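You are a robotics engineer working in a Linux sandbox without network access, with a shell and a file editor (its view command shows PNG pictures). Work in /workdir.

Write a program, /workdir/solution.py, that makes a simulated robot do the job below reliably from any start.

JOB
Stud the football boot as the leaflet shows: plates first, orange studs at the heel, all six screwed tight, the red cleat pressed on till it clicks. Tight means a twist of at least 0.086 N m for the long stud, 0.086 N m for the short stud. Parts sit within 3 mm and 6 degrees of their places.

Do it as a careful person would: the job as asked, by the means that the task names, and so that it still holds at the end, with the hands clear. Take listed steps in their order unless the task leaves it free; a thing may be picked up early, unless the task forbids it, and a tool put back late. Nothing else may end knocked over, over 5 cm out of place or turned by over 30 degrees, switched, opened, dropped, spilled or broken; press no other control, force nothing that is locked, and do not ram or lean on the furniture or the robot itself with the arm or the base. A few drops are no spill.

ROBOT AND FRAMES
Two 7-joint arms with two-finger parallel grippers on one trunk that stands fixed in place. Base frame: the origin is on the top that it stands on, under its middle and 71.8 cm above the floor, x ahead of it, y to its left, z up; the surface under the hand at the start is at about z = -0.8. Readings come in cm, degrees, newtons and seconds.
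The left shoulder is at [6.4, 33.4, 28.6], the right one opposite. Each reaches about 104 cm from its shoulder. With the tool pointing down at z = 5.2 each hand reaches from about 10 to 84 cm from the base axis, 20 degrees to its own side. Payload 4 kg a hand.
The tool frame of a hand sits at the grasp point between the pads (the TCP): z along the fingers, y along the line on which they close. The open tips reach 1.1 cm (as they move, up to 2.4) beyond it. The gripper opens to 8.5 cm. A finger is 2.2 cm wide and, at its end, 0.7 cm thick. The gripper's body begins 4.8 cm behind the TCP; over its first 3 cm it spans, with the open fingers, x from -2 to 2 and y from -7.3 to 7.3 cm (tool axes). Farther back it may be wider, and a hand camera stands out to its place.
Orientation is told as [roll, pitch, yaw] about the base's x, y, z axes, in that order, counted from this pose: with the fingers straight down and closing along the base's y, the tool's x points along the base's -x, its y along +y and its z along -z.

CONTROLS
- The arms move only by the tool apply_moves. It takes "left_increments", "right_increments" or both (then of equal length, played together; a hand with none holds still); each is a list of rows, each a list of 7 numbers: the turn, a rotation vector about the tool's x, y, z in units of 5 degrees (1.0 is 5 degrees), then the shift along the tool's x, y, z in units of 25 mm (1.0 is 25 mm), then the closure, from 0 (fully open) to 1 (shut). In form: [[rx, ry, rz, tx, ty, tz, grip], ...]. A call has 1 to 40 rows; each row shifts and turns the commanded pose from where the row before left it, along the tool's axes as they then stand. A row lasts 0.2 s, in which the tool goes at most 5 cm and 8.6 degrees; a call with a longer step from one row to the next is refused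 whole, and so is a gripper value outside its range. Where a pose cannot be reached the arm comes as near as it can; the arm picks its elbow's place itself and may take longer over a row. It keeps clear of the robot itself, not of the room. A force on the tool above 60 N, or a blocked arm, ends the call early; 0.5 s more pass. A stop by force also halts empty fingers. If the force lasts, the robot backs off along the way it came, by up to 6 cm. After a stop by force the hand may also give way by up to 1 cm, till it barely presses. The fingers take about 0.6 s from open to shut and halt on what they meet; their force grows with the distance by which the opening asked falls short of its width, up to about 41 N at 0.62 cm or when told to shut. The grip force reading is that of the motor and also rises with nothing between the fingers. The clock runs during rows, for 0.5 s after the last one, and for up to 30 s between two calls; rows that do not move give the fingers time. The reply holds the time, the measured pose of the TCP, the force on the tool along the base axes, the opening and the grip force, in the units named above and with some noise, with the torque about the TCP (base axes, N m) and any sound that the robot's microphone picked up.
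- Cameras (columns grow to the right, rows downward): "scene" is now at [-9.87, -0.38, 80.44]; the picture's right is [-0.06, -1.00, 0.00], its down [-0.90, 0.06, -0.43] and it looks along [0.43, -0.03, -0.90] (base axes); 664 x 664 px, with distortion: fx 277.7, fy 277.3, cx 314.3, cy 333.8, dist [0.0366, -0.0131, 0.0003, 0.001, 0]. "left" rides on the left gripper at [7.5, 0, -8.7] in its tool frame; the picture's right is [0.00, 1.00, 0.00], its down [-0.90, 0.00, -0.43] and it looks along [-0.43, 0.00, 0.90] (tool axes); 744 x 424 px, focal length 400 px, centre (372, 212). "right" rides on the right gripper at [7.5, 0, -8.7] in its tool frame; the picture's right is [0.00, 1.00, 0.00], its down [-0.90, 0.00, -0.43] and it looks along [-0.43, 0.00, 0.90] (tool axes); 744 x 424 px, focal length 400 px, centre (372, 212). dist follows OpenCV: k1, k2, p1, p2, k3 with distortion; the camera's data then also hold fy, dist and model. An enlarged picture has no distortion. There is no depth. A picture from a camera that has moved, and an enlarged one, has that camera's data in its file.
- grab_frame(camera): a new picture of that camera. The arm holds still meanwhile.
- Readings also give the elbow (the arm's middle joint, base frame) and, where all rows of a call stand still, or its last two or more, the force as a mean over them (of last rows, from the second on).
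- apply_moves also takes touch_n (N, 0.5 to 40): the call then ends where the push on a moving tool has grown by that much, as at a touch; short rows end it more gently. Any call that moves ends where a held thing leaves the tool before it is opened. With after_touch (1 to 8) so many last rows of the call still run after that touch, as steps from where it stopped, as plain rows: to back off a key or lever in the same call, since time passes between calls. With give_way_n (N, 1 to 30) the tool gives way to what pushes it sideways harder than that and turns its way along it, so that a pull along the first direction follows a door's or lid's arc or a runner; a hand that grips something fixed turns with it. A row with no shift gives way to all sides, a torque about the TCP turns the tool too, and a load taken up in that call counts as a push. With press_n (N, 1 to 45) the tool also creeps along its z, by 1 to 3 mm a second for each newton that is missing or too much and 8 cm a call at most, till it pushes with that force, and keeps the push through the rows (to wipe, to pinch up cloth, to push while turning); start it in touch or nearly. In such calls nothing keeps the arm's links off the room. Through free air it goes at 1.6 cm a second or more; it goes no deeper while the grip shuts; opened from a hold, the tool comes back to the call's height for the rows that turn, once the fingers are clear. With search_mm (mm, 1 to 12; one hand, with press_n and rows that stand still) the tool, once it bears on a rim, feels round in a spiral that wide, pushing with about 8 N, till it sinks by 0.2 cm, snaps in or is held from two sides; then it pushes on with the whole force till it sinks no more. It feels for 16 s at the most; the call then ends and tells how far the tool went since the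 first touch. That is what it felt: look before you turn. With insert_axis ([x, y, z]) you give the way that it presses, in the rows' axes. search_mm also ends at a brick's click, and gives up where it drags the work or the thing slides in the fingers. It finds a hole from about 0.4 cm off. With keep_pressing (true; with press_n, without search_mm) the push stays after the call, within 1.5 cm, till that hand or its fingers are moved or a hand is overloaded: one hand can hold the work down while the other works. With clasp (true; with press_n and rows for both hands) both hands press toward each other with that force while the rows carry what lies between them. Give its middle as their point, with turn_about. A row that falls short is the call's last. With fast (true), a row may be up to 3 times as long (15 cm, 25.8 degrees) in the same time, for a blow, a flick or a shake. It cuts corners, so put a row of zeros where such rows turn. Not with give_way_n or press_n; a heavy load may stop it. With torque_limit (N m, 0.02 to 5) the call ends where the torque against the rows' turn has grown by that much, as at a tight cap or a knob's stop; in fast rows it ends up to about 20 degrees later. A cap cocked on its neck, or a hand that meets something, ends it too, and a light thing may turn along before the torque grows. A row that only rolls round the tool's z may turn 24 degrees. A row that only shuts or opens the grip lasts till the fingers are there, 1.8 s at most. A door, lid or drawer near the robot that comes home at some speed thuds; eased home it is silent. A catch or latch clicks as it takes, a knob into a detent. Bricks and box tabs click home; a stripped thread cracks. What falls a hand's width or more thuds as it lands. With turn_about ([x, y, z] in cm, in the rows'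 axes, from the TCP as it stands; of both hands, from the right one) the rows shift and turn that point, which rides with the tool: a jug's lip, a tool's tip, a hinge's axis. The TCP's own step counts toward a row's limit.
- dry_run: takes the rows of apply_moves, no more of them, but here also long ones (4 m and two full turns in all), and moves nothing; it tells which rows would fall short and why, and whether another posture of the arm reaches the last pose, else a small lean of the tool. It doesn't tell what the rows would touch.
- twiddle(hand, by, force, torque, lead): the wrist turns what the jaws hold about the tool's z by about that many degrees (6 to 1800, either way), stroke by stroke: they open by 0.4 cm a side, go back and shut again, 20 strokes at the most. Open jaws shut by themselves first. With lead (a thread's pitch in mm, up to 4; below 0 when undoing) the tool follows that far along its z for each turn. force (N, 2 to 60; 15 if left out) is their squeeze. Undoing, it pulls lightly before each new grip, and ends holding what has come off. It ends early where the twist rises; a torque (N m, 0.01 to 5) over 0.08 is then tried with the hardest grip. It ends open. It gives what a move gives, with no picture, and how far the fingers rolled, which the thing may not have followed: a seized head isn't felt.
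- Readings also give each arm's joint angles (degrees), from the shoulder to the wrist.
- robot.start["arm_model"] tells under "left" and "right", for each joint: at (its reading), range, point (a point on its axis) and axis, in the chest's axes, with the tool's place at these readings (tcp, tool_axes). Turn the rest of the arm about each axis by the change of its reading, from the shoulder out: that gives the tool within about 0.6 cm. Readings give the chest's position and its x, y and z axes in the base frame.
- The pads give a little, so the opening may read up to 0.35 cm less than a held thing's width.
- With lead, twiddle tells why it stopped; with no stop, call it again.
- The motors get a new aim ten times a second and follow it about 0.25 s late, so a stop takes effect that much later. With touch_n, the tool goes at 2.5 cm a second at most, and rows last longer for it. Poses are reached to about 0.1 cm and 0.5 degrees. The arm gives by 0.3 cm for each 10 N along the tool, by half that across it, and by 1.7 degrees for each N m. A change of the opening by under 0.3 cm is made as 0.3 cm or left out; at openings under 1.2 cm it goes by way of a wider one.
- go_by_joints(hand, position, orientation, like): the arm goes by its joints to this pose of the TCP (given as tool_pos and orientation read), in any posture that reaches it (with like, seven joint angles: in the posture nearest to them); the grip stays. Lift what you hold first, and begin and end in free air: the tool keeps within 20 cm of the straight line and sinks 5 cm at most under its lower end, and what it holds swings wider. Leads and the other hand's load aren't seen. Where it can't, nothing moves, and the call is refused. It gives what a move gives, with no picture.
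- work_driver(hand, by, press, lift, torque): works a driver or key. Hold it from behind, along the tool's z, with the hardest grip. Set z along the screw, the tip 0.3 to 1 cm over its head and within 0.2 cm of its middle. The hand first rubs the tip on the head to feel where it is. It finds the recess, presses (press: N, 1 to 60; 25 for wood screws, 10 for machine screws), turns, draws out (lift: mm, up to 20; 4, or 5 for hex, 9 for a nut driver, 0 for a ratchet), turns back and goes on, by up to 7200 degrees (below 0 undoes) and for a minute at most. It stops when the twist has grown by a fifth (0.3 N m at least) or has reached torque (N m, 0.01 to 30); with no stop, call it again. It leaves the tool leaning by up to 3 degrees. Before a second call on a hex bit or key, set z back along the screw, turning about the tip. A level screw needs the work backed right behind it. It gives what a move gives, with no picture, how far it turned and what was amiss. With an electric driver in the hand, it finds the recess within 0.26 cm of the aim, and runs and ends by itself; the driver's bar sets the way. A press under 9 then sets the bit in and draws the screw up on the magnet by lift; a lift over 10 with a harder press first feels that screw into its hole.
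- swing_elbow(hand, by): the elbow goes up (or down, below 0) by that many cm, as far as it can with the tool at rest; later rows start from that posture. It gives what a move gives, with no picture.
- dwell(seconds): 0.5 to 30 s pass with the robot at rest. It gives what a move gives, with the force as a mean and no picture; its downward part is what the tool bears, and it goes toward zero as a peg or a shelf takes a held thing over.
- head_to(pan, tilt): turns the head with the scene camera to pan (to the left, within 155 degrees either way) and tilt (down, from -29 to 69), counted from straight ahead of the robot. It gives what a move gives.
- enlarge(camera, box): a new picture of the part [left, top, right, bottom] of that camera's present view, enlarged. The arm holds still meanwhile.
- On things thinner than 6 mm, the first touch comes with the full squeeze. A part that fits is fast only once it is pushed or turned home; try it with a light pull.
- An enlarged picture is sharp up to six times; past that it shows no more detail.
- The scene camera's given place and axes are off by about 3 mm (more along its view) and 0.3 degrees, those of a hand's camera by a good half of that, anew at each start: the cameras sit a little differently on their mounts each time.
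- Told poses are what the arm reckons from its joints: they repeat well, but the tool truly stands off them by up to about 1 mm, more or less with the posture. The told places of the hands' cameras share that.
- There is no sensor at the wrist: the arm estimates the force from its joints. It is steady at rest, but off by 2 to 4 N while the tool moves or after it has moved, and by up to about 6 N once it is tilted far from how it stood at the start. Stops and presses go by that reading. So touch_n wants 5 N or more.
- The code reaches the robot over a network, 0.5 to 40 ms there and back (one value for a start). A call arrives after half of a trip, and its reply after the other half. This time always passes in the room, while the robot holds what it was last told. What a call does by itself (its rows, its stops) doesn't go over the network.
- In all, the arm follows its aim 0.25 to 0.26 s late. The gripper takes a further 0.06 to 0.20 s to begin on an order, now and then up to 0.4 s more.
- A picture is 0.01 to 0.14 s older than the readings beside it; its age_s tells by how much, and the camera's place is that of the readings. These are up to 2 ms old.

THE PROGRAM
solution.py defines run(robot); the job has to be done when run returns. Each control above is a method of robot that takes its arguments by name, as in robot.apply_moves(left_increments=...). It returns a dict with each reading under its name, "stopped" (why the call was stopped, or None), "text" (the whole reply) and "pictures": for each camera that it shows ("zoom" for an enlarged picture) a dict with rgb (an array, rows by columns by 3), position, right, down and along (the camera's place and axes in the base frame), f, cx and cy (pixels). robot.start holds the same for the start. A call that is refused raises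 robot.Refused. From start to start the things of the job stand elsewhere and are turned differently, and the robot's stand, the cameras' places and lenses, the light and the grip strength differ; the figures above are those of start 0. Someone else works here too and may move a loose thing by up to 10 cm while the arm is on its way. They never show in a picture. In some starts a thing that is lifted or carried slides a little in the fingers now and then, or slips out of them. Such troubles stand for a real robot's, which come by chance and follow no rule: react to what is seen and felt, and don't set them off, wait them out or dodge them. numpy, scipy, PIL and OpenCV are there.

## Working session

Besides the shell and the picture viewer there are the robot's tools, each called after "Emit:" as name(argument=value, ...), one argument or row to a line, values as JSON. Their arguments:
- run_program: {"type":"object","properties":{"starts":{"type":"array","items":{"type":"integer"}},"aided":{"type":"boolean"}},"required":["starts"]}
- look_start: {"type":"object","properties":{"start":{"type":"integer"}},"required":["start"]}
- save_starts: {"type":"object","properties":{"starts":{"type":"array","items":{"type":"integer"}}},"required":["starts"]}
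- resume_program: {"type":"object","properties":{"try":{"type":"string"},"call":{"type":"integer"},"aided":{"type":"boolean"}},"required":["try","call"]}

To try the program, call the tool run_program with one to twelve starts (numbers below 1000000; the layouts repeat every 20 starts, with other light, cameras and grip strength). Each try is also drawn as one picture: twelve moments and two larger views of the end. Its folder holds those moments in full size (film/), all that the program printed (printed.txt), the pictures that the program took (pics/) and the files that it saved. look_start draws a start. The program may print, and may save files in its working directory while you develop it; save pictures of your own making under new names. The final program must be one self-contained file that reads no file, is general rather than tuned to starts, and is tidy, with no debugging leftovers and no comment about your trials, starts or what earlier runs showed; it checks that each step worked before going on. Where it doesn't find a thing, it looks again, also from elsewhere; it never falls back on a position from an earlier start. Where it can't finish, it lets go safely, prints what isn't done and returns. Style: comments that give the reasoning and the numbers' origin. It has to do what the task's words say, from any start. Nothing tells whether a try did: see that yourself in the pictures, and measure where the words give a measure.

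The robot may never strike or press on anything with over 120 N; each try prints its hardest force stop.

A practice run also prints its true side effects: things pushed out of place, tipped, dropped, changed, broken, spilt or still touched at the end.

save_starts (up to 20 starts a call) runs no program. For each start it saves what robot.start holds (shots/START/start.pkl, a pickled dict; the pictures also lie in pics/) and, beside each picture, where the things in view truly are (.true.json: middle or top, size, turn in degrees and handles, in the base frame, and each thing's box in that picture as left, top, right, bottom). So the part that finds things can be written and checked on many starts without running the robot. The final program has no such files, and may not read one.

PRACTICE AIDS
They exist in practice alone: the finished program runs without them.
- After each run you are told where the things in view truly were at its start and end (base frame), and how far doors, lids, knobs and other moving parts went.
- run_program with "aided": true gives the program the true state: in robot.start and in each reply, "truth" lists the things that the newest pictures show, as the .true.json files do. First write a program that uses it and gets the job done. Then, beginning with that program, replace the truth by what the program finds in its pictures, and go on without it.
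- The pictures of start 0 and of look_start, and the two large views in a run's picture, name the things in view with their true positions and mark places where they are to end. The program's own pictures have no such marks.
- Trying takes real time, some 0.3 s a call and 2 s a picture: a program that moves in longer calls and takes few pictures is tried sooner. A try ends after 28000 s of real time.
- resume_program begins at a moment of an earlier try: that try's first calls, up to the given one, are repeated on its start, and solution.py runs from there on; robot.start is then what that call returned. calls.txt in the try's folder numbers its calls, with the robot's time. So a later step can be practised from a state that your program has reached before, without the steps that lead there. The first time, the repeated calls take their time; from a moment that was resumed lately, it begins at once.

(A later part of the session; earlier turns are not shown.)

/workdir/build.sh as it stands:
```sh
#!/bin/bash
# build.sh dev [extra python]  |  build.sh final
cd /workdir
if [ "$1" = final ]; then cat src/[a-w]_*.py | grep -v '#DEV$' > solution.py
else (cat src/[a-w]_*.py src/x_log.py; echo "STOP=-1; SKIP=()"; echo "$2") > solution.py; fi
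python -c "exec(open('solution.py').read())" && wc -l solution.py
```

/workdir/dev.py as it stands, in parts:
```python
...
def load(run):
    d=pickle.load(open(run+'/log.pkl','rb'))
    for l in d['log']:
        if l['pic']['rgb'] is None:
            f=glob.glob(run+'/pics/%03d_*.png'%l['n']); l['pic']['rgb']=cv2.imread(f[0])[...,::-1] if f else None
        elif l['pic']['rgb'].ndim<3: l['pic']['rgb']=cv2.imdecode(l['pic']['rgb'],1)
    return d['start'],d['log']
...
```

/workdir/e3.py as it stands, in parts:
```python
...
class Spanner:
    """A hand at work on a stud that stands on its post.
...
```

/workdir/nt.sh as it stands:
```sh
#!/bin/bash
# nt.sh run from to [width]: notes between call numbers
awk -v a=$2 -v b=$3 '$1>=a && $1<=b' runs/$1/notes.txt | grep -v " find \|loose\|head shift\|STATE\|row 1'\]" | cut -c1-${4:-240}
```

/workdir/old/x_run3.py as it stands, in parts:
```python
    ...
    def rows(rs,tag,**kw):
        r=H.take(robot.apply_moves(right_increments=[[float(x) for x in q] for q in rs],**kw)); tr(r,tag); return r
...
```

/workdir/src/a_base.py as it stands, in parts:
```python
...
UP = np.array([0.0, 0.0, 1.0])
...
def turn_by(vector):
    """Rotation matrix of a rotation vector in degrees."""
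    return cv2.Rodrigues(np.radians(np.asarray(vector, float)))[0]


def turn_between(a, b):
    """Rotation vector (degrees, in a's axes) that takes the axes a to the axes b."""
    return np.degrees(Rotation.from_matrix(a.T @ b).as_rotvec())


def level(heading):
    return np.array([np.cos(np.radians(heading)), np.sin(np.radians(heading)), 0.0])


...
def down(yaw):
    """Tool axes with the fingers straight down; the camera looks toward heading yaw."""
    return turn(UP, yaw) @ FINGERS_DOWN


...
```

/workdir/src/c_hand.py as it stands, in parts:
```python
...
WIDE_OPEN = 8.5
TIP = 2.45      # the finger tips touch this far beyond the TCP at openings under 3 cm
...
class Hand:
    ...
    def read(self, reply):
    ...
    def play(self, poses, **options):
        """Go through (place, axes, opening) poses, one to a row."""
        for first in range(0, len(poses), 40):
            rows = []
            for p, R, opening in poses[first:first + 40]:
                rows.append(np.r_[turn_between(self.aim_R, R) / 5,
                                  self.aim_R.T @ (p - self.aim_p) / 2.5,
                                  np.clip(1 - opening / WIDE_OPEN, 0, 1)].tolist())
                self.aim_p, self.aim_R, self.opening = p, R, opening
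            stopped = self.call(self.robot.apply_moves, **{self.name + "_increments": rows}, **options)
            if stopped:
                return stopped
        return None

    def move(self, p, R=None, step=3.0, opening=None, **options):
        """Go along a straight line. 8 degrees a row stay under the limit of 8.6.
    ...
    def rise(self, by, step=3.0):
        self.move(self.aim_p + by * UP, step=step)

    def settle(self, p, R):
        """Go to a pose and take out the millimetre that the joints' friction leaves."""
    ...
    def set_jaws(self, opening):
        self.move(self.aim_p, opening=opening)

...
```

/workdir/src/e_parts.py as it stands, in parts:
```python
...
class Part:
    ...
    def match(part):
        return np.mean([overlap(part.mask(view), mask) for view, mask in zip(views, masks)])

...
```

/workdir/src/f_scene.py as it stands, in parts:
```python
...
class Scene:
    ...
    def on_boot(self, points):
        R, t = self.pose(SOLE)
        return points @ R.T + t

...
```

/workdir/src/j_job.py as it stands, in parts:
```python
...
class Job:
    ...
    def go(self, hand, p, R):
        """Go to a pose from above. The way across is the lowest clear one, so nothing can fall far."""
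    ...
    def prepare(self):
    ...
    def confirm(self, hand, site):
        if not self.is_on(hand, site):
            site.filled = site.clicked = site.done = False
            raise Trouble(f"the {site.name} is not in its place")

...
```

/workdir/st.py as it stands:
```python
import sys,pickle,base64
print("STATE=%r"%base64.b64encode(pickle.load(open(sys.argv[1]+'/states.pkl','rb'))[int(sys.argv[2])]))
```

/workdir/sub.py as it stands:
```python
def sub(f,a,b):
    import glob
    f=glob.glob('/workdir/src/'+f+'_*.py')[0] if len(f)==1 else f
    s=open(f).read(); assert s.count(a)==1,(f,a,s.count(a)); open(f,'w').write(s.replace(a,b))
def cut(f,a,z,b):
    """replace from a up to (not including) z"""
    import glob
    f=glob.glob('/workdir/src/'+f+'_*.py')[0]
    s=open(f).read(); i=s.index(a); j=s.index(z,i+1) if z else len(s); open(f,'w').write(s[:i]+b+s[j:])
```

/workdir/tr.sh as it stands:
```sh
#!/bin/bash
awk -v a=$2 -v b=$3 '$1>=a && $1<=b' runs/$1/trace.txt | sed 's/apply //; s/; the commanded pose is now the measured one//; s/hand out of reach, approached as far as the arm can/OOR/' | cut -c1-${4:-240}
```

Emit:
resume_program(
  try="runs/019_start18",
  call=706,
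  aided=true,
)

```text
start 18: the program ran to its end; ended at 1408 s after 43 calls; force stops 0; side effects: none; picture: runs/020_start18/film.png
truly, at the start (base frame, cm): football boot middle [26.3, 7.1, 7.6], turned -90.0 degrees; black stud plate middle [29.4, 25.6, 2.1], turned -92.0 degrees; blue stud plate middle [34.7, 33.4, 2.1], turned -92.0 degrees; green stud plate middle [24.7, 33.7, 2.1], turned -92.0 degrees; long stud middle [23.7, -27.5, 1.3], turned 2.0 degrees; long stud middle [34.2, -12.6, 1.3], turned -92.0 degrees; short stud middle [21.9, -21.7, 1.1], turned 174.0 degrees; short stud middle [37.3, -27.8, 1.1], turned -21.0 degrees; short stud middle [22.2, -12.2, 1.1], turned -92.0 degrees; short stud middle [27.9, -14.0, 1.1], turned 153.0 degrees; centre cleat middle [38.8, -19.2, 0.8], turned 169.0 degrees; football boot leaflet middle [50.8, -18.6, 12.8], turned -92.0 degrees; sticker middle [36.6, 8.8, -0.5], turned -82.0 degrees; right insole middle [62.7, 19.2, 0.1], turned 5.0 degrees; left insole middle [62.2, 20.1, -0.3], turned 6.0 degrees; stud plate board middle [29.6, 29.6, 0.5], turned -92.0 degrees
truly, at the end (base frame, cm): football boot middle [25.9, 7.4, 7.6], turned -90.0 degrees; black stud plate middle [26.0, 16.2, 15.0], turned -89.0 degrees; blue stud plate middle [26.0, 4.3, 15.0], turned -90.0 degrees; green stud plate middle [26.3, 0.1, 15.6], turned -90.0 degrees; long stud middle [27.8, 16.3, 15.9], turned -47.0 degrees; long stud middle [23.9, 16.2, 15.9], turned -134.0 degrees; short stud middle [21.9, -21.7, 1.1], turned 175.0 degrees; short stud middle [37.3, -27.7, 1.1], turned -21.0 degrees; short stud middle [22.1, -12.2, 1.1], turned -91.0 degrees; short stud middle [23.2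, 4.2, 15.6], turned 90.0 degrees; centre cleat middle [25.9, 8.6, 15.3], turned -15.0 degrees; sticker middle [36.6, 8.8, -0.5], turned -82.0 degrees; boot stud board middle [27.9, -18.3, -0.1], turned -91.0 degrees; stud plate board middle [29.6, 29.6, 0.5], turned -92.0 degrees; sponge middle [34.1, 61.9, 1.1]; nail brush middle [42.1, 62.2, 1.2], turned -92.0 degrees
truly, parts that move: lamp head turns from 0 (shut) to 30 (open) degrees: 0.1 at the start, 0.1 to 0.1 on the way, 0.1 at the end; left desk drawer slides from 0 (shut) to 260 (open) mm: 0 at the start, 0 to 0 on the way, 0 at the end; right desk drawer slides from 0 (shut) to 260 (open) mm: 0 at the start, 0 to 0 on the way, 0 at the end; lamp switch turns from 0 (shut) to 60 (open) degrees: 60 at the start, 60 to 60 on the way, 60 at the end
clock 1408.1 real 106 cpu 2
```

```bash
cd /workdir && ./tr.sh 020_start18 712 760 150 | sed 's/q \[.*\] short/ /; s/q \[.*//'; cat > hist.py <<'EOF'
import pickle,sys
d=pickle.load(open('/workdir/runs/%s/log.pkl'%sys.argv[1],'rb'))['log']; last=None
for l in d:
    for t in l['truth'] or []:
        if sys.argv[2] in t['name']:
            c=(t['centre'],t['yaw'],t['tilt'])
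            if last is None or max(abs(a-b) for a,b in zip(c[0],last[0]))>0.25: print(l['n'],l['tag'],c); last=c
EOF
python hist.py 019_start18 green
```

```text
712 1310.3 r 10  [23.39,4.38,24.57] [0.0,0.0,-115.0] F [3.5,1.5,-0.6] T -0.19 g 2.4 0.1   [23.5,4.4,15.6] y104.0 t0 
713 1311.5 r 3  [23.4,4.36,20.05] [0.0,0.0,-115.1] F [3.0,1.3,-0.6] T -0.13 g 2.4 0.1   [23.5,4.4,15.6] y104.0 t0 
714 1313.4 r 7  [23.37,4.4,20.1] [-0.3,-0.1,-179.4] F [4.1,-0.4,-1.4] T -0.14 g 2.4 0.1   [23.5,4.4,15.6] y104.0 t0 
715 1315.7 r 9  [23.14,4.37,17.28] [0.2,-0.1,-179.3] F [3.3,0.9,1.0] T -0.06 g 2.4 0.5   [23.5,4.4,15.6] y104.0 t0 
716 1318.3 r 10  [23.3,4.12,17.27] [0.0,-0.1,-111.6] F [3.1,0.0,-1.8] T -0.08 g 2.4 0.1   [23.5,4.4,15.6] y104.0 t0 
717 1319.6 r 2  [23.35,4.08,17.32] [0.2,-0.1,-111.7] F [4.4,-0.3,-1.2] T 0.04 g 1.77 20.4   [23.4,4.4,15.6] y104.0 t0 
718 1320.8 r 3  [23.29,4.07,17.32] [0.1,0.0,-122.8] F [4.4,1.0,-0.9] T -0.19 g 1.8 20.6   [23.4,4.4,15.6] y103.0 t0 
719 1321.9 r 3  [23.24,4.12,17.32] [0.1,-0.1,-134.3] F [3.0,0.7,-1.1] T -0.17 g 1.77 19.8   [23.4,4.4,15.6] y102.0 t0 
720 1323.0 r 3  [23.2,4.15,17.32] [0.0,-0.1,-145.4] F [3.3,1.1,-1.6] T -0.13 g 1.68 17.2   [23.4,4.3,15.6] y102.0 t0 
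721 1324.2 r 3  [23.18,4.18,17.33] [0.1,-0.1,-156.4] F [3.6,0.9,-1.8] T -0.1 g 1.71 18.1   [23.3,4.3,15.6] y97.0 t0 
722 1325.3 r 3  [23.14,4.19,17.32] [0.3,-0.2,-167.7] F [3.5,-2.3,3.8] T -0.04 g 1.77 19.5   [23.2,4.3,15.6] y90.0 t0 
723 1326.5 r 2  [23.15,4.29,17.32] [0.2,-0.2,-168.0] F [3.3,0.7,-2.1] T -0.11 g 2.37 0.1   [23.2,4.2,15.6] y90.0 t0 
724 1327.6 r 3  [23.13,4.31,22.32] [0.1,-0.2,-168.0] F [3.1,0.6,-3.2] T -0.01 g 2.37 0.1   [23.2,4.2,15.6] y90.0 t0 
725 1328.5 r 2  [23.12,4.31,22.28] [0.2,-0.2,-168.0] F [3.0,0.6,-3.2] T -0.01 g 2.37 0.1   [23.2,4.2,15.6] y90.0 t0 
726 1332.9 r 19  [23.68,4.1,22.22] [0.4,-0.1,-32.9] F [3.8,1.4,-1.6] T 0.01 g 2.37 0.1   [23.2,4.2,15.6] y90.0 t0 
727 1337.2 r 19  [23.11,4.16,22.22] [0.0,0.2,-167.9] F [2.5,0.2,-2.8] T 0.03 g 2.37 0.1   [23.2,4.2,15.6] y90.0 t0 
728 1341.5 r 19  [23.68,4.02,22.2] [0.2,-0.1,-32.8] F [1.6,-0.2,-1.5] T -0.16 g 2.37 0.1   [23.2,4.2,15.6] y90.0 t0 
729 1345.9 r 19  [23.08,4.07,22.31] [-0.3,0.0,-167.8] F [2.2,0.8,-2.2] T 0.02 g 2.37 0.1   [23.2,4.2,15.6] y90.0 t0 
730 1350.2 r 19  [23.72,3.95,22.26] [0.3,0.1,-32.9] F [2.6,2.2,-1.3] T -0.19 g 2.37 0.0   [23.2,4.2,15.6] y90.0 t0 
731 1354.6 r 19  [23.09,4.06,22.22] [-0.3,0.0,-167.8] F [3.1,0.9,-2.2] T 0.06 g 2.37 0.2   [23.2,4.2,15.6] y90.0 t0 
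732 1358.9 r 19  [23.67,3.86,22.19] [0.3,0.1,-32.9] F [3.8,0.5,-2.1] T 0.02 g 2.37 0.0   [23.2,4.2,15.6] y90.0 t0 
733 1363.2 r 19  [23.07,3.96,22.27] [-0.3,0.0,-168.2] F [3.6,1.1,-2.3] T -0.01 g 2.37 0.1   [23.2,4.2,15.6] y90.0 t0 
734 1367.6 r 19  [23.64,3.84,22.27] [0.0,0.1,-32.8] F [4.3,1.2,-3.0] T -0.09 g 2.37 0.0   [23.2,4.2,15.6] y90.0 t0 
735 1368.9 r 2  [23.63,3.84,22.27] [0.0,0.1,-32.9] F [4.3,1.3,-2.9] T -0.09 g 1.29 0.0   [23.2,4.2,15.6] y90.0 t0 
736 1373.3 r 19  [23.05,3.9,22.25] [-0.1,0.1,-168.0] F [4.1,0.0,-1.4] T 0.02 g 1.29 0.0   [23.2,4.2,15.6] y90.0 t0 
737 1374.4 r 2  [23.05,3.9,22.24] [-0.1,0.1,-168.0] F [4.0,0.0,-1.4] T 0.03 g 2.37 0.1   [23.2,4.2,15.6] y90.0 t0 
738 1378.7 r 19  [23.6,3.74,22.23] [0.0,0.0,-32.7] F [4.0,0.4,-2.8] T 0.02 g 2.37 0.0   [23.2,4.2,15.6] y90.0 t0 
739 1379.9 r 2  [23.6,3.74,22.23] [0.0,0.0,-32.7] F [4.1,0.3,-2.8] T 0.02 g 1.29 0.0   [23.2,4.2,15.6] y90.0 t0 
740 1384.2 r 19  [23.05,3.84,22.23] [-0.1,0.0,-167.8] F [3.4,-0.2,-2.6] T 0.05 g 1.29 0.0   [23.2,4.2,15.6] y90.0 t0 
741 1385.8 r 2  [23.05,3.83,22.22] [-0.1,0.0,-167.8] F [3.3,-0.2,-2.6] T 0.04 g 2.37 0.1   [23.2,4.2,15.6] y90.0 t0 
742 1390.1 r 19  [23.63,3.7,22.21] [0.2,0.1,-33.1] F [3.1,0.7,-4.1] T 0.02 g 2.37 0.1   [23.2,4.2,15.6] y90.0 t0 
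743 1391.4 r 2  [23.62,3.7,22.21] [0.2,0.1,-33.1] F [3.2,0.7,-3.9] T 0.02 g 1.29 0.0   [23.2,4.2,15.6] y90.0 t0 
744 1395.8 r 19  [23.03,3.75,22.26] [-0.3,0.0,-168.0] F [3.2,0.1,-0.8] T -0.14 g 1.29 0.2   [23.2,4.2,15.6] y90.0 t0 
745 1397.1 r 2  [23.03,3.75,22.26] [-0.3,0.0,-167.9] F [3.2,0.2,-1.0] T -0.14 g 2.37 0.1   [23.2,4.2,15.6] y90.0 t0 
746 1401.5 r 19  [23.58,3.64,22.24] [0.1,0.2,-32.8] F [2.5,1.3,-1.4] T -0.1 g 2.37 0.0   [23.2,4.2,15.6] y90.0 t0 
747 1402.6 r 2  [23.57,3.64,22.24] [0.1,0.2,-32.8] F [2.6,1.3,-1.4] T -0.09 g 1.29 0.0   [23.2,4.2,15.6] y90.0 t0 
748 1406.9 r 19  [22.99,3.71,22.19] [-0.3,0.0,-168.0] F [2.7,-0.6,-2.7] T -0.17 g 1.29 0.0   [23.2,4.2,15.6] y90.0 t0 
749 1408.1 r 2  [23.0,3.71,22.18] [-0.3,0.0,-168.0] F [2.7,-0.6,-2.8] T -0.17 g 2.37 0.1   [23.2,4.2,15.6] y90.0 t0 
7  ([24.7, 33.7, 2.1], -92.0, 0)
77 hover green plate ([26.4, -1.8, 18.9], -90.0, 0)
89 check green plate ([26.8, -1.8, 16.2], -88.0, 0)
362 check long stud ([26.6, -1.3, 16.2], -88.0, 0)
520 check long stud ([26.8, -1.0, 16.2], -87.0, 0)
594 check short stud ([26.8, -0.1, 15.7], -89.0, 36)
710 check short stud ([26.6, 0.2, 15.6], -89.0, 29)
794 check short stud ([9.9, 0.7, 0.1], 82.0, 0)
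```

```bash
cd /workdir && ./nt.sh 019_start18 64 90 260; ./tr.sh 019_start18 78 86 200; cat > x2.py <<'EOF'
def _run(robot):
    J=Job(robot); J.prepare(); h=J.hands[0]; site=J.scene.sites[6]
    J.confirm(h,site)
    h.set_jaws(Spanner.LOOSE); post=J.scene.on_boot(site.at)
    J.go(h, post + (TIP + 3) * UP, down(-143))
    h.settle(post+(TIP+1.7)*UP+0.3*level(-143),down(-143)); h.rise(-1.5,0.4); h.set_jaws(0)
    c=h.aim_p-0.3*level(-143)
    for a in range(-145,-200,-2):
        h.move(c+0.3*level(a),down(a))
    h.set_jaws(2.35); h.set_jaws(2.35)
    h.rise(5)
    for u in (0.002,0.003,0.004,0.005,0.008):
        h.read(robot.apply_moves(right_increments=[[0,0,0,u,0,0,0.7]]*40))
    for u in (0.002,0.004,0.005,0.01):
        h.read(robot.apply_moves(right_increments=[[0,0,0,0,u,-0.02,0.7]]*40))
    for u in (0.002,0.004,0.005,0.01):
        h.read(robot.apply_moves(right_increments=[[0,0,1.5,0,0,u,0.7],[0,0,-1.5,0,0,u,0.7]]*20))
    for u in (0.002,0.004,0.005,0.01):
        try: h.read(robot.apply_moves(right_increments=[[0,0,2.25,0,0,u,0.7],[0,0,-2.25,0,0,u,0.7]]*20))
        except robot.Refused: pass
EOF
./build.sh dev "$(python st.py runs/019_start18 706; cat x2.py)"
```

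```text
67 142s near [24.69 33.73 2.1 ] [-0. -0.01 0.02] 0.64 0.93
73 150s closed [ 0.08 -0.03 0.01] 2.61
77 157s in hand [ 0. -0.01 -0.07] [26.36 -1.78 18.98] 0.74 0.96 2.61 green [26.4, -1.8, 18.9] y-90.0 t0
77 157s pin [ 26.11 8.18 14.46 272.75] [-0.2 -0.07 -0. 2.64] [-0.01 -0. -0. -0.01] 0.75
81 162s settled [ 0. -0.05 1.52]
83 170s touch [ 0.09 -0.02 -0.09] [-1.3 1.2 0.8]
89 177s pin [ 26.29 8.26 14.46 270.32] [ 0.18 0.09 0. -2.43] [ 0. 0. -0. 0.01] 0.87
89 177s is on [-0.08 -0.05 0. ] 0.51 0.97 green [26.8, -1.8, 16.2] y-88.0 t0
89 177s SITE blue plate
78 158.7 l 4  [27.05,-1.78,18.57] [0.0,-20.0,-177.4] F [-1.7,0.7,-0.1] g 2.61 34.6 q [38,30,-14,94,-10,68,-49] green [26.6,-1.8,16.4] y-87.0 t0 
79 159.7 l 2  [26.94,-1.77,18.58] [0.0,-20.0,-177.4] F [-0.9,1.3,0.4] g 2.61 35.1 q [38,30,-14,94,-10,68,-49] green [26.5,-1.8,16.4] y-87.0 t0 
80 160.6 l 2  [27.0,-1.85,18.61] [0.0,-20.0,-177.4] F [-0.7,1.1,-1.0] g 2.61 34.9 q [38,30,-14,94,-10,68,-49] green [26.6,-1.9,16.4] y-87.0 t0 
81 161.5 l 2  [27.01,-1.85,18.61] [0.0,-20.0,-177.4] F [-0.6,1.1,-1.0] g 2.61 34.5 q [38,30,-14,94,-10,68,-49] green [26.6,-1.9,16.4] y-87.0 t0 
82 168.7 l 35 {'touch_n': 5} [27.12,-1.8,17.12] [0.0,-20.0,-177.4] F [-0.5,-0.1,1.2] g 2.61 35.0 q [38,32,-14,95,-9,66,-48] green [26.8,-1.8,16.2] y-88.0 t0 ['touch']
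83 170.4 l 6 {'touch_n': 5} [27.1,-1.82,17.0] [0.0,-20.0,-177.4] F [-1.3,1.2,0.8] g 2.61 35.4 q [38,32,-14,96,-9,66,-48] green [26.8,-1.8,16.1] y-88.0 t0 
84 171.6 l 2  [27.11,-1.79,16.94] [0.0,-19.9,-177.4] F [0.1,0.9,0.9] g 3.27 0.2 q [38,32,-14,96,-9,66,-48] green [26.8,-1.8,16.1] y-88.0 t0 
85 172.9 l 4  [27.08,-1.83,19.42] [0.0,-19.9,-177.4] F [-0.5,0.8,-0.7] g 3.27 0.1 q [38,30,-14,94,-10,70,-49] green [26.8,-1.8,16.2] y-88.0 t0 
86 174.2 l 3  [27.09,-1.81,24.52] [0.0,-19.9,-177.4] F [-0.1,1.8,-1.8] g 3.27 0.1 q [38,26,-14,89,-10,78,-51] green [26.8,-1.8,16.2] y-88.0 t0 
1988 solution.py
```

Emit:
resume_program(
  try="runs/019_start18",
  call=706,
  aided=true,
)

```text
start 18: the program ran to its end; ended at 1491 s after 59 calls; force stops 0; side effects: none; picture: runs/021_start18/film.png
truly, at the start (base frame, cm): football boot middle [26.3, 7.1, 7.6], turned -90.0 degrees; black stud plate middle [29.4, 25.6, 2.1], turned -92.0 degrees; blue stud plate middle [34.7, 33.4, 2.1], turned -92.0 degrees; green stud plate middle [24.7, 33.7, 2.1], turned -92.0 degrees; long stud middle [23.7, -27.5, 1.3], turned 2.0 degrees; long stud middle [34.2, -12.6, 1.3], turned -92.0 degrees; short stud middle [21.9, -21.7, 1.1], turned 174.0 degrees; short stud middle [37.3, -27.8, 1.1], turned -21.0 degrees; short stud middle [22.2, -12.2, 1.1], turned -92.0 degrees; short stud middle [27.9, -14.0, 1.1], turned 153.0 degrees; centre cleat middle [38.8, -19.2, 0.8], turned 169.0 degrees; football boot leaflet middle [50.8, -18.6, 12.8], turned -92.0 degrees; sticker middle [36.6, 8.8, -0.5], turned -82.0 degrees; right insole middle [62.7, 19.2, 0.1], turned 5.0 degrees; left insole middle [62.2, 20.1, -0.3], turned 6.0 degrees; stud plate board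 middle [29.6, 29.6, 0.5], turned -92.0 degrees
truly, at the end (base frame, cm): football boot middle [24.7, 6.9, 7.6], turned -91.0 degrees; black stud plate middle [24.8, 15.7, 15.0], turned -91.0 degrees; blue stud plate middle [24.6, 3.7, 15.0], turned -91.0 degrees; green stud plate middle [23.5, -0.3, 15.1], turned -92.0 degrees; long stud middle [26.8, 15.7, 15.9], turned -48.0 degrees; long stud middle [22.9, 15.8, 15.9], turned -134.0 degrees; short stud middle [21.9, -21.7, 1.1], turned 175.0 degrees; short stud middle [37.3, -27.7, 1.1], turned -21.0 degrees; short stud middle [22.1, -12.2, 1.1], turned -91.0 degrees; short stud middle [22.0, 3.8, 15.6], turned 49.0 degrees; centre cleat middle [24.8, 8.1, 15.3], turned -16.0 degrees; sticker middle [36.6, 8.8, -0.5], turned -82.0 degrees; boot stud board middle [27.9, -18.3, -0.1], turned -91.0 degrees; sponge middle [34.1, 61.9, 1.1]; nail brush middle [42.1, 62.2, 1.2], turned -92.0 degrees; lamp head middle [69.4, 47.2, 33.9], turned to 0.1 degrees (shut 0.0, open 30.0)
truly, parts that move: lamp head turns from 0 (shut) to 30 (open) degrees: 0.1 at the start, 0.1 to 0.1 on the way, 0.1 at the end
clock 1491.0 real 236 cpu 1
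```

```bash
cd /workdir && ./tr.sh 021_start18 714 790 150 | sed 's/q \[.*\] short/ /; s/q \[.*//'; grep REFUSED runs/021_start18/notes.txt
```

```text
714 1311.7 r 3  [23.1,4.14,18.79] [0.1,-0.2,-143.1] F [2.5,1.5,0.0] T -0.21 g 2.4 0.1   [23.5,4.4,15.6] y104.0 t0 
715 1312.6 r 2  [23.24,4.15,18.75] [0.1,-0.2,-143.1] F [3.0,0.6,-1.6] T -0.12 g 2.4 0.1   [23.5,4.4,15.6] y104.0 t0 
716 1314.1 r 5  [23.25,4.17,17.27] [0.1,-0.2,-143.1] F [1.9,0.7,1.3] T -0.07 g 2.4 0.0   [23.5,4.4,15.6] y104.0 t0 
717 1315.5 r 2  [23.17,4.1,17.3] [0.1,-0.2,-143.1] F [1.2,-1.0,5.5] T -0.11 g 1.65 35.2   [23.4,4.3,15.6] y104.0 t0 
718 1316.4 r 2  [23.09,4.05,17.29] [0.0,-0.2,-145.0] F [-0.1,-2.7,4.9] T -0.25 g 1.68 34.7   [23.3,4.3,15.6] y103.0 t0 
719 1317.3 r 2  [23.01,4.02,17.33] [0.1,-0.6,-146.9] F [-0.6,-5.2,4.7] T -0.25 g 1.68 34.5   [23.2,4.2,15.6] y102.0 t0 
720 1318.3 r 2  [22.9,3.98,17.3] [0.1,-0.2,-148.7] F [-1.0,-5.1,0.6] T -0.23 g 1.68 34.7   [23.1,4.1,15.6] y100.0 t0 
721 1319.2 r 2  [22.85,3.97,17.31] [0.1,-0.7,-150.9] F [-2.6,-5.0,3.6] T 0.01 g 1.68 34.2   [23.0,4.1,15.6] y98.0 t0 
722 1320.2 r 2  [22.79,3.94,17.31] [0.1,-0.7,-152.8] F [-4.5,-5.7,1.5] T -0.03 g 1.68 34.5   [22.9,4.1,15.6] y96.0 t0 
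723 1321.1 r 2  [22.74,3.94,17.3] [0.2,-0.7,-155.0] F [-4.4,-7.6,4.4] T -0.16 g 1.68 34.7   [22.8,4.0,15.6] y94.0 t0 
724 1322.0 r 2  [22.72,3.95,17.31] [0.2,-0.8,-156.7] F [-8.1,-6.0,4.4] T -0.03 g 1.68 35.0   [22.7,4.0,15.6] y92.0 t0 
725 1323.0 r 2  [22.69,3.95,17.31] [0.3,-0.9,-158.8] F [-5.4,-4.9,3.8] T -0.03 g 1.68 34.7   [22.7,4.0,15.6] y90.0 t0 
726 1323.9 r 2  [22.62,3.92,17.3] [0.3,-0.9,-160.7] F [-6.5,-6.3,7.3] T -0.02 g 1.68 34.5   [22.6,3.9,15.6] y88.0 t0 
727 1324.9 r 2  [22.59,3.92,17.29] [0.5,-1.0,-162.6] F [-7.0,-7.1,3.1] T 0.06 g 1.68 35.1   [22.5,3.9,15.6] y87.0 t0 
728 1325.8 r 2  [22.59,3.9,17.3] [0.4,-0.9,-164.7] F [-8.1,-8.4,5.5] T -0.15 g 1.68 34.6   [22.4,3.9,15.6] y84.0 t0 
729 1326.7 r 2  [22.59,3.88,17.31] [0.5,-1.2,-166.9] F [-9.2,-9.6,4.2] T -0.01 g 1.68 35.0   [22.4,3.9,15.6] y82.0 t0 
730 1327.7 r 2  [22.57,3.85,17.28] [0.5,-0.8,-168.7] F [-7.5,-7.9,3.2] T 0.05 g 1.68 34.6   [22.3,3.8,15.6] y80.0 t0 
731 1328.6 r 2  [22.54,3.84,17.27] [0.7,-0.7,-170.9] F [-8.4,-9.7,7.2] T -0.03 g 1.68 34.5   [22.3,3.8,15.6] y78.0 t0 
732 1329.6 r 2  [22.55,3.83,17.3] [0.4,-1.0,-172.6] F [-7.3,-10.1,7.2] T -0.01 g 1.68 35.1   [22.2,3.8,15.6] y76.0 t0 
733 1330.5 r 2  [22.51,3.84,17.28] [0.8,-0.7,-174.9] F [-8.2,-10.3,5.5] T -0.2 g 1.68 34.8   [22.2,3.8,15.6] y74.0 t0 
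734 1331.4 r 2  [22.51,3.82,17.28] [0.5,-1.0,-176.8] F [-7.0,-11.4,4.4] T -0.17 g 1.68 34.5   [22.2,3.8,15.6] y72.0 t0 
735 1332.4 r 2  [22.52,3.81,17.3] [0.8,-0.9,-178.6] F [-8.2,-9.6,5.2] T -0.15 g 1.68 34.9   [22.2,3.8,15.6] y70.0 t0 
736 1333.3 r 2  [22.5,3.8,17.3] [0.8,-0.7,179.2] F [-8.8,-11.1,7.0] T 0.05 g 1.68 34.4   [22.2,3.8,15.6] y68.0 t0 
737 1334.2 r 2  [22.5,3.8,17.28] [1.0,-0.8,177.3] F [-9.3,-10.7,6.0] T 0.09 g 1.68 35.3   [22.2,3.8,15.6] y66.0 t0 
738 1335.2 r 2  [22.5,3.77,17.3] [1.0,-0.8,175.2] F [-10.2,-11.1,6.9] T 0.03 g 1.68 35.2   [22.2,3.8,15.6] y64.0 t0 
739 1336.1 r 2  [22.53,3.76,17.32] [1.0,-0.7,173.3] F [-9.0,-11.2,10.8] T -0.12 g 1.68 34.3   [22.2,3.8,15.6] y62.0 t0 
740 1337.1 r 2  [22.47,3.75,17.3] [1.1,-0.6,171.3] F [-9.9,-15.0,7.2] T -0.02 g 1.68 34.9   [22.1,3.8,15.6] y60.0 t0 
741 1338.0 r 2  [22.47,3.75,17.3] [1.3,-0.7,169.2] F [-9.7,-14.6,8.7] T 0.0 g 1.68 34.8   [22.1,3.8,15.6] y58.0 t0 
742 1339.0 r 2  [22.48,3.75,17.32] [1.3,-0.6,167.4] F [-9.2,-13.3,6.5] T -0.05 g 1.68 34.2   [22.1,3.8,15.6] y56.0 t0 
743 1339.9 r 2  [22.47,3.73,17.32] [1.3,-0.5,165.2] F [-9.7,-14.3,7.2] T -0.01 g 1.68 34.5   [22.1,3.8,15.6] y54.0 t0 
744 1340.8 r 2  [22.47,3.72,17.32] [1.4,-0.4,163.4] F [-9.9,-13.6,5.4] T -0.05 g 1.68 34.9   [22.1,3.8,15.6] y52.0 t0 
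745 1341.8 r 2  [22.46,3.72,17.34] [1.5,-0.6,161.3] F [-9.9,-15.8,7.0] T -0.11 g 1.68 35.1   [22.1,3.8,15.7] y50.0 t0 
746 1343.8 r 2  [22.39,3.7,17.34] [1.4,-0.6,161.3] F [2.1,0.3,-2.6] T -0.13 g 2.4 0.1   [22.0,3.8,15.6] y49.0 t0 
747 1344.7 r 2  [22.39,3.7,17.34] [1.4,-0.6,161.3] F [2.2,0.2,-2.6] T -0.13 g 2.4 0.0   [22.0,3.8,15.6] y49.0 t0 
748 1345.8 r 3  [23.22,4.46,22.26] [0.1,0.1,160.8] F [2.0,-0.1,-4.1] T -0.05 g 2.4 0.1   [22.0,3.8,15.6] y49.0 t0 
749 1354.4 r 40  [23.49,4.35,22.21] [0.1,0.1,160.8] F [4.2,1.0,-2.0] T -0.01 g 2.4 0.0   [22.0,3.8,15.6] y49.0 t0 
750 1362.9 r 40  [23.9,4.25,22.2] [0.1,0.0,160.8] F [1.9,0.4,-2.7] T 0.02 g 2.4 0.0   [22.0,3.8,15.6] y49.0 t0 
751 1371.4 r 40  [24.29,4.05,22.2] [0.1,0.0,160.8] F [1.1,1.7,-2.1] T -0.05 g 2.4 0.1   [22.0,3.8,15.6] y49.0 t0 
752 1380.0 r 40  [24.71,3.94,22.19] [0.1,0.0,160.8] F [1.9,1.2,-1.5] T -0.11 g 2.4 0.1 
753 1388.5 r 40  [25.44,3.72,22.23] [0.1,0.0,160.8] F [1.8,2.2,-3.2] T -0.11 g 2.4 0.2 
754 1397.1 r 40  [25.36,3.33,24.26] [0.1,0.0,160.8] F [1.5,0.7,-2.4] T -0.08 g 2.4 0.0 
755 1405.6 r 40  [25.22,2.94,26.24] [0.1,0.0,160.8] F [2.8,0.3,-3.0] T -0.22 g 2.4 0.1   [22.0,3.8,15.6] y49.0 t0 
756 1414.1 r 40  [25.0,2.54,28.25] [0.1,0.1,160.8] F [3.1,0.8,-3.8] T -0.19 g 2.4 0.1   [22.0,3.8,15.6] y49.0 t0 
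757 1422.7 r 40  [24.77,1.76,30.21] [0.1,0.0,160.9] F [3.3,1.4,-3.2] T 0.03 g 2.4 0.0   [22.0,3.8,15.6] y49.0 t0 
758 1431.2 r 40  [24.78,1.77,29.85] [0.1,0.1,160.9] F [3.6,0.2,-2.5] T -0.05 g 2.4 0.0   [22.0,3.8,15.6] y49.0 t0 
759 1439.8 r 40  [24.77,1.77,29.44] [0.0,0.1,160.9] F [3.5,0.4,-1.1] T -0.01 g 2.4 0.1   [22.0,3.8,15.6] y49.0 t0 
760 1448.3 r 40  [24.75,1.78,29.08] [0.1,0.1,160.8] F [3.0,1.2,-3.3] T -0.02 g 2.4 0.0   [22.0,3.8,15.6] y49.0 t0 
761 1456.8 r 40  [24.8,1.77,28.21] [0.1,0.2,160.9] F [2.9,1.3,-2.6] T -0.08 g 2.4 0.1   [22.0,3.8,15.6] y49.0 t0 
762 1465.4 r 40  [24.77,1.8,27.82] [0.1,0.0,160.8] F [3.6,1.7,-1.8] T 0.15 g 2.4 0.0   [22.0,3.8,15.6] y49.0 t0 
763 1473.9 r 40  [24.76,1.71,27.44] [0.1,0.0,161.1] F [3.4,1.1,-1.9] T 0.01 g 2.4 0.1   [22.0,3.8,15.6] y49.0 t0 
764 1482.5 r 40  [24.77,1.77,27.03] [0.2,0.0,160.8] F [5.2,-0.4,-2.2] T -0.05 g 2.4 0.0   [22.0,3.8,15.6] y49.0 t0 
765 1491.0 r 40  [24.76,1.77,26.27] [0.2,0.0,160.8] F [4.4,1.5,-2.9] T 0.03 g 2.4 0.0   [22.0,3.8,15.6] y49.0 t0 
```

```bash
cd /workdir && cat > e5.py <<'EOF'
from sub import *
sub('c','''        """Go through (place, axes, opening) poses, one to a row."""
''','''        """Go through (place, axes, opening) poses, one to a row.

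        The arm takes a row's shift in whole tenths of a millimetre; what is left over goes into the next row.
        """
''')
sub('c','''                rows.append(np.r_[turn_between(self.aim_R, R) / 5,
                                  self.aim_R.T @ (p - self.aim_p) / 2.5,
                                  np.clip(1 - opening / WIDE_OPEN, 0, 1)].tolist())
                self.aim_p, self.aim_R, self.opening = p, R, opening
''','''                turning, shift = np.round(turn_between(self.aim_R, R), 1), np.round((p - self.aim_p) @ self.aim_R, 2)
                rows.append(np.r_[turning / 5, shift / 2.5, np.clip(1 - opening / WIDE_OPEN, 0, 1)].tolist())
                self.aim_p, self.aim_R = self.aim_p + self.aim_R @ shift, self.aim_R @ turn_by(turning)
                self.opening = opening
''')
EOF
python e5.py; cat > x3.py <<'EOF'
def _run(robot):
    J=Job(robot); J.prepare(); h=J.hands[0]; site=J.scene.sites[6]
    def turn_it(a0,a1,step,tips,shut,aside=0.3):
        J.confirm(h,site)
        h.set_jaws(Spanner.LOOSE); post=J.scene.on_boot(site.at)
        J.go(h, post + (TIP + 3) * UP, down(a0))
        h.settle(post+(TIP+1.7)*UP+aside*level(a0),down(a0)); h.rise(tips-1.7,0.4); h.set_jaws(shut)
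        c=h.aim_p-aside*level(a0)
        for a in range(a0+step,a1,step):
            h.move(c+aside*level(a),down(a))
        h.set_jaws(2.35); h.rise(5)
    turn_it(-143,-200,-4,0.2,0)
    turn_it(-150,-200,-4,0.45,1.25)
    turn_it(-230,-120,22,0.45,0)
    turn_it(-120,-250,-6,0.45,1.25)
    turn_it(-150,-220,-4,0.45,0)
EOF
./build.sh dev "$(python st.py runs/019_start18 706; cat x3.py)"
```

```text
1987 solution.py
```

Emit:
resume_program(
  try="runs/019_start18",
  call=706,
  aided=true,
)

```text
start 18: the program ran to its end; ended at 1454 s after 137 calls; force stops 0; side effects: none; picture: runs/022_start18/film.png
truly, at the start (base frame, cm): football boot middle [26.3, 7.1, 7.6], turned -90.0 degrees; black stud plate middle [29.4, 25.6, 2.1], turned -92.0 degrees; blue stud plate middle [34.7, 33.4, 2.1], turned -92.0 degrees; green stud plate middle [24.7, 33.7, 2.1], turned -92.0 degrees; long stud middle [23.7, -27.5, 1.3], turned 2.0 degrees; long stud middle [34.2, -12.6, 1.3], turned -92.0 degrees; short stud middle [21.9, -21.7, 1.1], turned 174.0 degrees; short stud middle [37.3, -27.8, 1.1], turned -21.0 degrees; short stud middle [22.2, -12.2, 1.1], turned -92.0 degrees; short stud middle [27.9, -14.0, 1.1], turned 153.0 degrees; centre cleat middle [38.8, -19.2, 0.8], turned 169.0 degrees; football boot leaflet middle [50.8, -18.6, 12.8], turned -92.0 degrees; sticker middle [36.6, 8.8, -0.5], turned -82.0 degrees; right insole middle [62.7, 19.2, 0.1], turned 5.0 degrees; left insole middle [62.2, 20.1, -0.3], turned 6.0 degrees; stud plate board middle [29.6, 29.6, 0.5], turned -92.0 degrees
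truly, at the end (base frame, cm): football boot middle [23.5, 6.1, 7.6], turned -94.0 degrees; black stud plate middle [24.1, 14.8, 15.0], turned -94.0 degrees; blue stud plate middle [23.2, 2.8, 15.0], turned -94.0 degrees; green stud plate middle [22.4, -1.1, 15.1], turned -94.0 degrees; long stud middle [26.1, 14.7, 15.9], turned -51.0 degrees; long stud middle [22.2, 15.0, 15.9], turned -137.0 degrees; short stud middle [21.9, -21.7, 1.1], turned 175.0 degrees; short stud middle [37.3, -27.7, 1.1], turned -21.0 degrees; short stud middle [22.1, -12.2, 1.1], turned -91.0 degrees; short stud middle [20.6, 3.1, 15.6], turned -132.0 degrees; centre cleat middle [23.6, 7.3, 15.3], turned -19.0 degrees; sticker middle [36.6, 8.8, -0.5], turned -82.0 degrees; boot stud board middle [27.9, -18.3, -0.1], turned -91.0 degrees; stud plate board middle [29.6, 29.6, 0.5], turned -92.0 degrees; sponge middle [34.1, 61.9, 1.1]; nail brush middle [42.1, 62.2, 1.2], turned -92.0 degrees
truly, parts that move: right desk drawer slides from 0 (shut) to 260 (open) mm: 0 at the start, 0 to 0 on the way, 0 at the end
clock 1454.5 real 365 cpu 3
```

```bash
cd /workdir && cat > gr.py <<'EOF'
# gr.py run a b : compact view of calls with a grip
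import re,sys
for l in open('/workdir/runs/%s/trace.txt'%sys.argv[1]):
    m=re.match(r'(\d+) .*? \[(.*?)\] \[(.*?)\] F \[(.*?)\] T (\S+) g (\S+) (\S+) q \[.*?\] \S+ +\[(.*?)\] y(\S+) t(\S+)(.*)',l)
    if m and int(sys.argv[2])<=int(m[1])<=int(sys.argv[3]) and (float(m[7])>3 or m[11].strip()):
        print(m[1],m[2],m[3].split(',')[2],'F',','.join(str(round(float(v))) for v in m[4].split(',')),'T',m[5],'g',m[6],round(float(m[7])),m[8],m[9][:-2],m[11][:200])
EOF
python gr.py 022_start18 0 9999
```

```text
707 23.36,4.45,24.61 -178.0 F 3,1,-2 T -0.16 g 0.0 28 23.5,4.4,15.6 104  
708 24.9,4.49,24.62 -178.0 F 1,1,-2 T 0.04 g 0.0 28 23.5,4.4,15.6 104  
719 23.2,4.13,17.3 -143.0 F 2,1,-1 T -0.24 g 1.68 35 23.4,4.4,15.6 104  
720 23.18,4.13,17.33 -146.9 F 2,-3,-1 T -0.06 g 1.68 35 23.4,4.3,15.6 102  
721 23.09,4.12,17.32 -150.7 F 1,-3,0 T 0.16 g 1.68 35 23.3,4.3,15.6 99  
722 23.01,4.11,17.31 -154.7 F -1,-3,2 T 0.1 g 1.68 35 23.2,4.3,15.6 96  
723 23.0,4.12,17.32 -158.6 F 0,-2,0 T 0.06 g 1.68 35 23.1,4.2,15.6 93  
724 22.93,4.09,17.31 -162.6 F -2,-4,3 T 0.11 g 1.68 35 23.1,4.2,15.6 89  
725 22.82,4.09,17.31 -166.6 F -4,-5,2 T 0.01 g 1.68 34 22.9,4.2,15.6 84  
726 22.78,4.08,17.3 -170.7 F -5,-6,2 T 0.1 g 1.68 35 22.8,4.1,15.6 80  
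727 22.72,4.06,17.31 -174.4 F -4,-6,3 T 0.0 g 1.68 35 22.7,4.1,15.6 76  
728 22.69,4.05,17.31 -178.7 F -6,-6,4 T -0.03 g 1.68 35 22.7,4.1,15.6 72  
729 22.67,4.05,17.33 177.3 F -7,-7,2 T -0.06 g 1.68 35 22.6,4.1,15.6 67  
730 22.64,4.04,17.31 173.3 F -6,-9,3 T 0.01 g 1.68 35 22.6,4.1,15.6 63  
731 22.59,4.01,17.34 169.4 F -7,-10,3 T 0.04 g 1.68 35 22.5,4.0,15.7 60  
732 22.59,4.0,17.32 165.3 F -8,-9,4 T 0.0 g 1.68 35 22.5,4.0,15.6 56  
733 22.6,4.0,17.33 161.4 F -8,-11,4 T -0.18 g 1.68 35 22.5,4.0,15.6 51  
746 22.0,3.73,17.56 -150.4 F 3,-3,-1 T -0.17 g 1.68 21 22.4,4.0,15.6 51  
747 21.97,3.76,17.56 -154.1 F 3,-2,-2 T -0.1 g 1.68 21 22.3,4.0,15.6 50  
748 21.92,3.79,17.56 -158.2 F 4,-2,-2 T -0.02 g 1.68 20 22.3,4.0,15.6 46  
749 21.89,3.79,17.56 -162.1 F 1,-3,6 T -0.13 g 1.68 20 22.3,4.0,15.6 42  
750 21.86,3.8,17.54 -166.0 F 1,-3,-1 T -0.11 g 1.68 20 22.2,3.9,15.6 38  
751 21.81,3.83,17.53 -169.9 F 1,-4,0 T 0.01 g 1.68 20 22.2,3.9,15.6 34  
752 21.8,3.85,17.53 -173.9 F 2,-2,0 T 0.01 g 1.68 21 22.2,3.9,15.6 31  
753 21.78,3.87,17.52 -178.0 F 2,-2,-2 T -0.12 g 1.68 20 22.2,3.9,15.6 26  
754 21.76,3.88,17.52 178.1 F 0,-3,0 T -0.07 g 1.68 20 22.1,3.9,15.6 22  
755 21.72,3.87,17.52 173.9 F 0,-4,0 T 0.01 g 1.68 21 22.1,3.9,15.6 18  
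756 21.7,3.88,17.51 170.1 F 0,-3,0 T 0.0 g 1.68 21 22.1,3.9,15.6 14  
757 21.68,3.9,17.51 166.1 F 0,-5,2 T -0.07 g 1.68 20 22.1,3.8,15.6 10  
758 21.67,3.91,17.51 161.9 F -3,-4,2 T -0.25 g 1.68 20 22.0,3.8,15.6 6  
771 21.8,4.0,17.53 129.9 F 5,3,-2 T -0.14 g 1.77 35 22.0,3.8,15.6 6  
772 21.76,3.87,17.55 152.1 F 5,4,0 T -0.23 g 1.77 34 22.0,3.8,15.6 6  
773 21.63,3.77,17.54 173.5 F 5,3,-1 T -0.38 g 1.77 35 22.0,3.8,15.6 6  
774 21.59,3.58,17.54 -164.0 F 4,1,-2 T 0.02 g 1.77 35 22.0,3.8,15.6 7  
775 21.65,3.44,17.55 -142.5 F 3,0,-1 T -0.07 g 1.71 36 22.0,3.8,15.6 7  
790 21.74,3.37,17.53 -120.2 F 5,0,2 T 0.03 g 1.77 21 21.9,3.7,15.6 7  
791 21.72,3.4,17.55 -125.6 F 5,-1,-2 T -0.13 g 1.8 21 21.9,3.7,15.6 7  
792 21.65,3.38,17.6 -131.9 F 6,0,-2 T -0.09 g 1.8 21 21.9,3.7,15.6 7  
793 21.6,3.4,17.56 -138.1 F 5,0,-1 T -0.15 g 1.77 20 21.8,3.7,15.6 4  
794 21.61,3.45,17.55 -144.1 F 5,-1,-1 T -0.13 g 1.77 19 21.8,3.7,15.6 2  
795 21.63,3.49,17.55 -150.0 F 5,-2,-1 T -0.26 g 1.71 18 21.8,3.6,15.6 2  
796 21.6,3.52,17.59 -156.1 F 4,-4,2 T -0.15 g 1.68 17 21.8,3.6,15.6 0  
797 21.57,3.53,17.59 -161.8 F 5,-3,1 T -0.09 g 1.68 18 21.8,3.6,15.6 -5  
798 21.57,3.54,17.59 -168.1 F 4,-2,1 T -0.15 g 1.68 17 21.7,3.6,15.6 -9  
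799 21.52,3.52,17.58 -174.1 F 3,-3,-2 T -0.14 g 1.68 17 21.7,3.6,15.6 -15  
800 21.51,3.54,17.58 -180.0 F 4,-2,-2 T -0.07 g 1.68 17 21.7,3.6,15.6 -20  
801 21.48,3.54,17.58 173.8 F 4,-2,-1 T -0.04 g 1.68 18 21.7,3.6,15.6 -27  
802 21.48,3.6,17.6 167.9 F 1,-4,1 T -0.05 g 1.68 18 21.7,3.6,15.6 -32  
803 21.46,3.61,17.6 162.3 F 2,-5,0 T -0.05 g 1.68 17 21.6,3.6,15.6 -38  
804 21.44,3.62,17.59 156.2 F 2,-5,-1 T -0.22 g 1.68 17 21.6,3.5,15.6 -43  
805 21.42,3.59,17.57 150.1 F 1,-5,0 T -0.26 g 1.68 18 21.6,3.5,15.6 -50  
806 21.41,3.6,17.57 144.2 F 3,-3,-2 T -0.15 g 1.68 18 21.5,3.5,15.6 -56  
807 21.39,3.62,17.56 138.0 F -1,-6,4 T -0.03 g 1.68 18 21.5,3.5,15.6 -62  
808 21.37,3.62,17.55 132.1 F -1,-6,0 T -0.2 g 1.68 17 21.5,3.5,15.6 -69  
809 21.31,3.63,17.55 126.1 F -1,-6,2 T -0.05 g 1.68 17 21.4,3.5,15.6 -75  
810 21.3,3.64,17.54 120.3 F -4,-6,1 T -0.22 g 1.68 18 21.4,3.4,15.6 -81  
811 21.28,3.64,17.54 114.2 F -2,-6,2 T -0.14 g 1.68 18 21.3,3.4,15.6 -88  
824 20.96,3.11,17.54 -150.2 F 2,1,-1 T -0.21 g 1.71 34 21.3,3.4,15.6 -88  
825 20.95,3.12,17.55 -153.7 F 2,-1,-1 T 0.04 g 1.68 35 21.3,3.3,15.6 -87  
826 20.93,3.13,17.56 -157.5 F 3,-1,0 T 0.13 g 1.68 35 21.2,3.3,15.6 -88  
827 20.86,3.15,17.58 -161.4 F 0,-2,-1 T 0.15 g 1.71 34 21.1,3.3,15.6 -88  
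828 20.81,3.17,17.54 -165.3 F 0,-2,-2 T 0.23 g 1.77 35 21.0,3.3,15.6 -88  
829 20.82,3.17,17.51 -169.7 F 0,-2,-2 T 0.26 g 1.77 34 21.0,3.2,15.6 -90  
830 20.8,3.18,17.51 -174.0 F -1,-4,1 T 0.04 g 1.77 35 20.9,3.2,15.6 -94  
831 20.77,3.18,17.51 -177.8 F -1,-2,-1 T 0.1 g 1.77 35 20.9,3.2,15.6 -98  
832 20.77,3.18,17.51 178.3 F -3,-2,-1 T 0.09 g 1.77 35 20.9,3.2,15.6 -101  
833 20.7,3.18,17.47 174.0 F -2,-3,-1 T -0.12 g 1.77 35 20.9,3.2,15.5 -106  
834 20.68,3.18,17.47 170.3 F -3,-4,0 T 0.05 g 1.77 35 20.8,3.2,15.5 -109  
835 20.66,3.19,17.48 166.0 F -4,-4,1 T -0.03 g 1.77 35 20.8,3.2,15.5 -114  
836 20.68,3.18,17.47 162.1 F -5,-4,0 T -0.08 g 1.77 35 20.8,3.2,15.5 -115  
837 20.66,3.17,17.49 158.2 F -4,-4,2 T 0.06 g 1.77 35 20.7,3.1,15.6 -119  
838 20.64,3.16,17.47 154.1 F -3,-6,1 T -0.13 g 1.8 35 20.7,3.1,15.5 -122  
839 20.64,3.15,17.47 150.1 F -4,-5,-2 T -0.23 g 1.8 35 20.7,3.1,15.5 -125  
840 20.63,3.14,17.48 146.0 F -5,-5,1 T -0.18 g 1.8 35 20.7,3.1,15.5 -128  
841 20.61,3.14,17.47 142.1 F -5,-8,1 T -0.08 g 1.8 35 20.6,3.1,15.5 -132  
```

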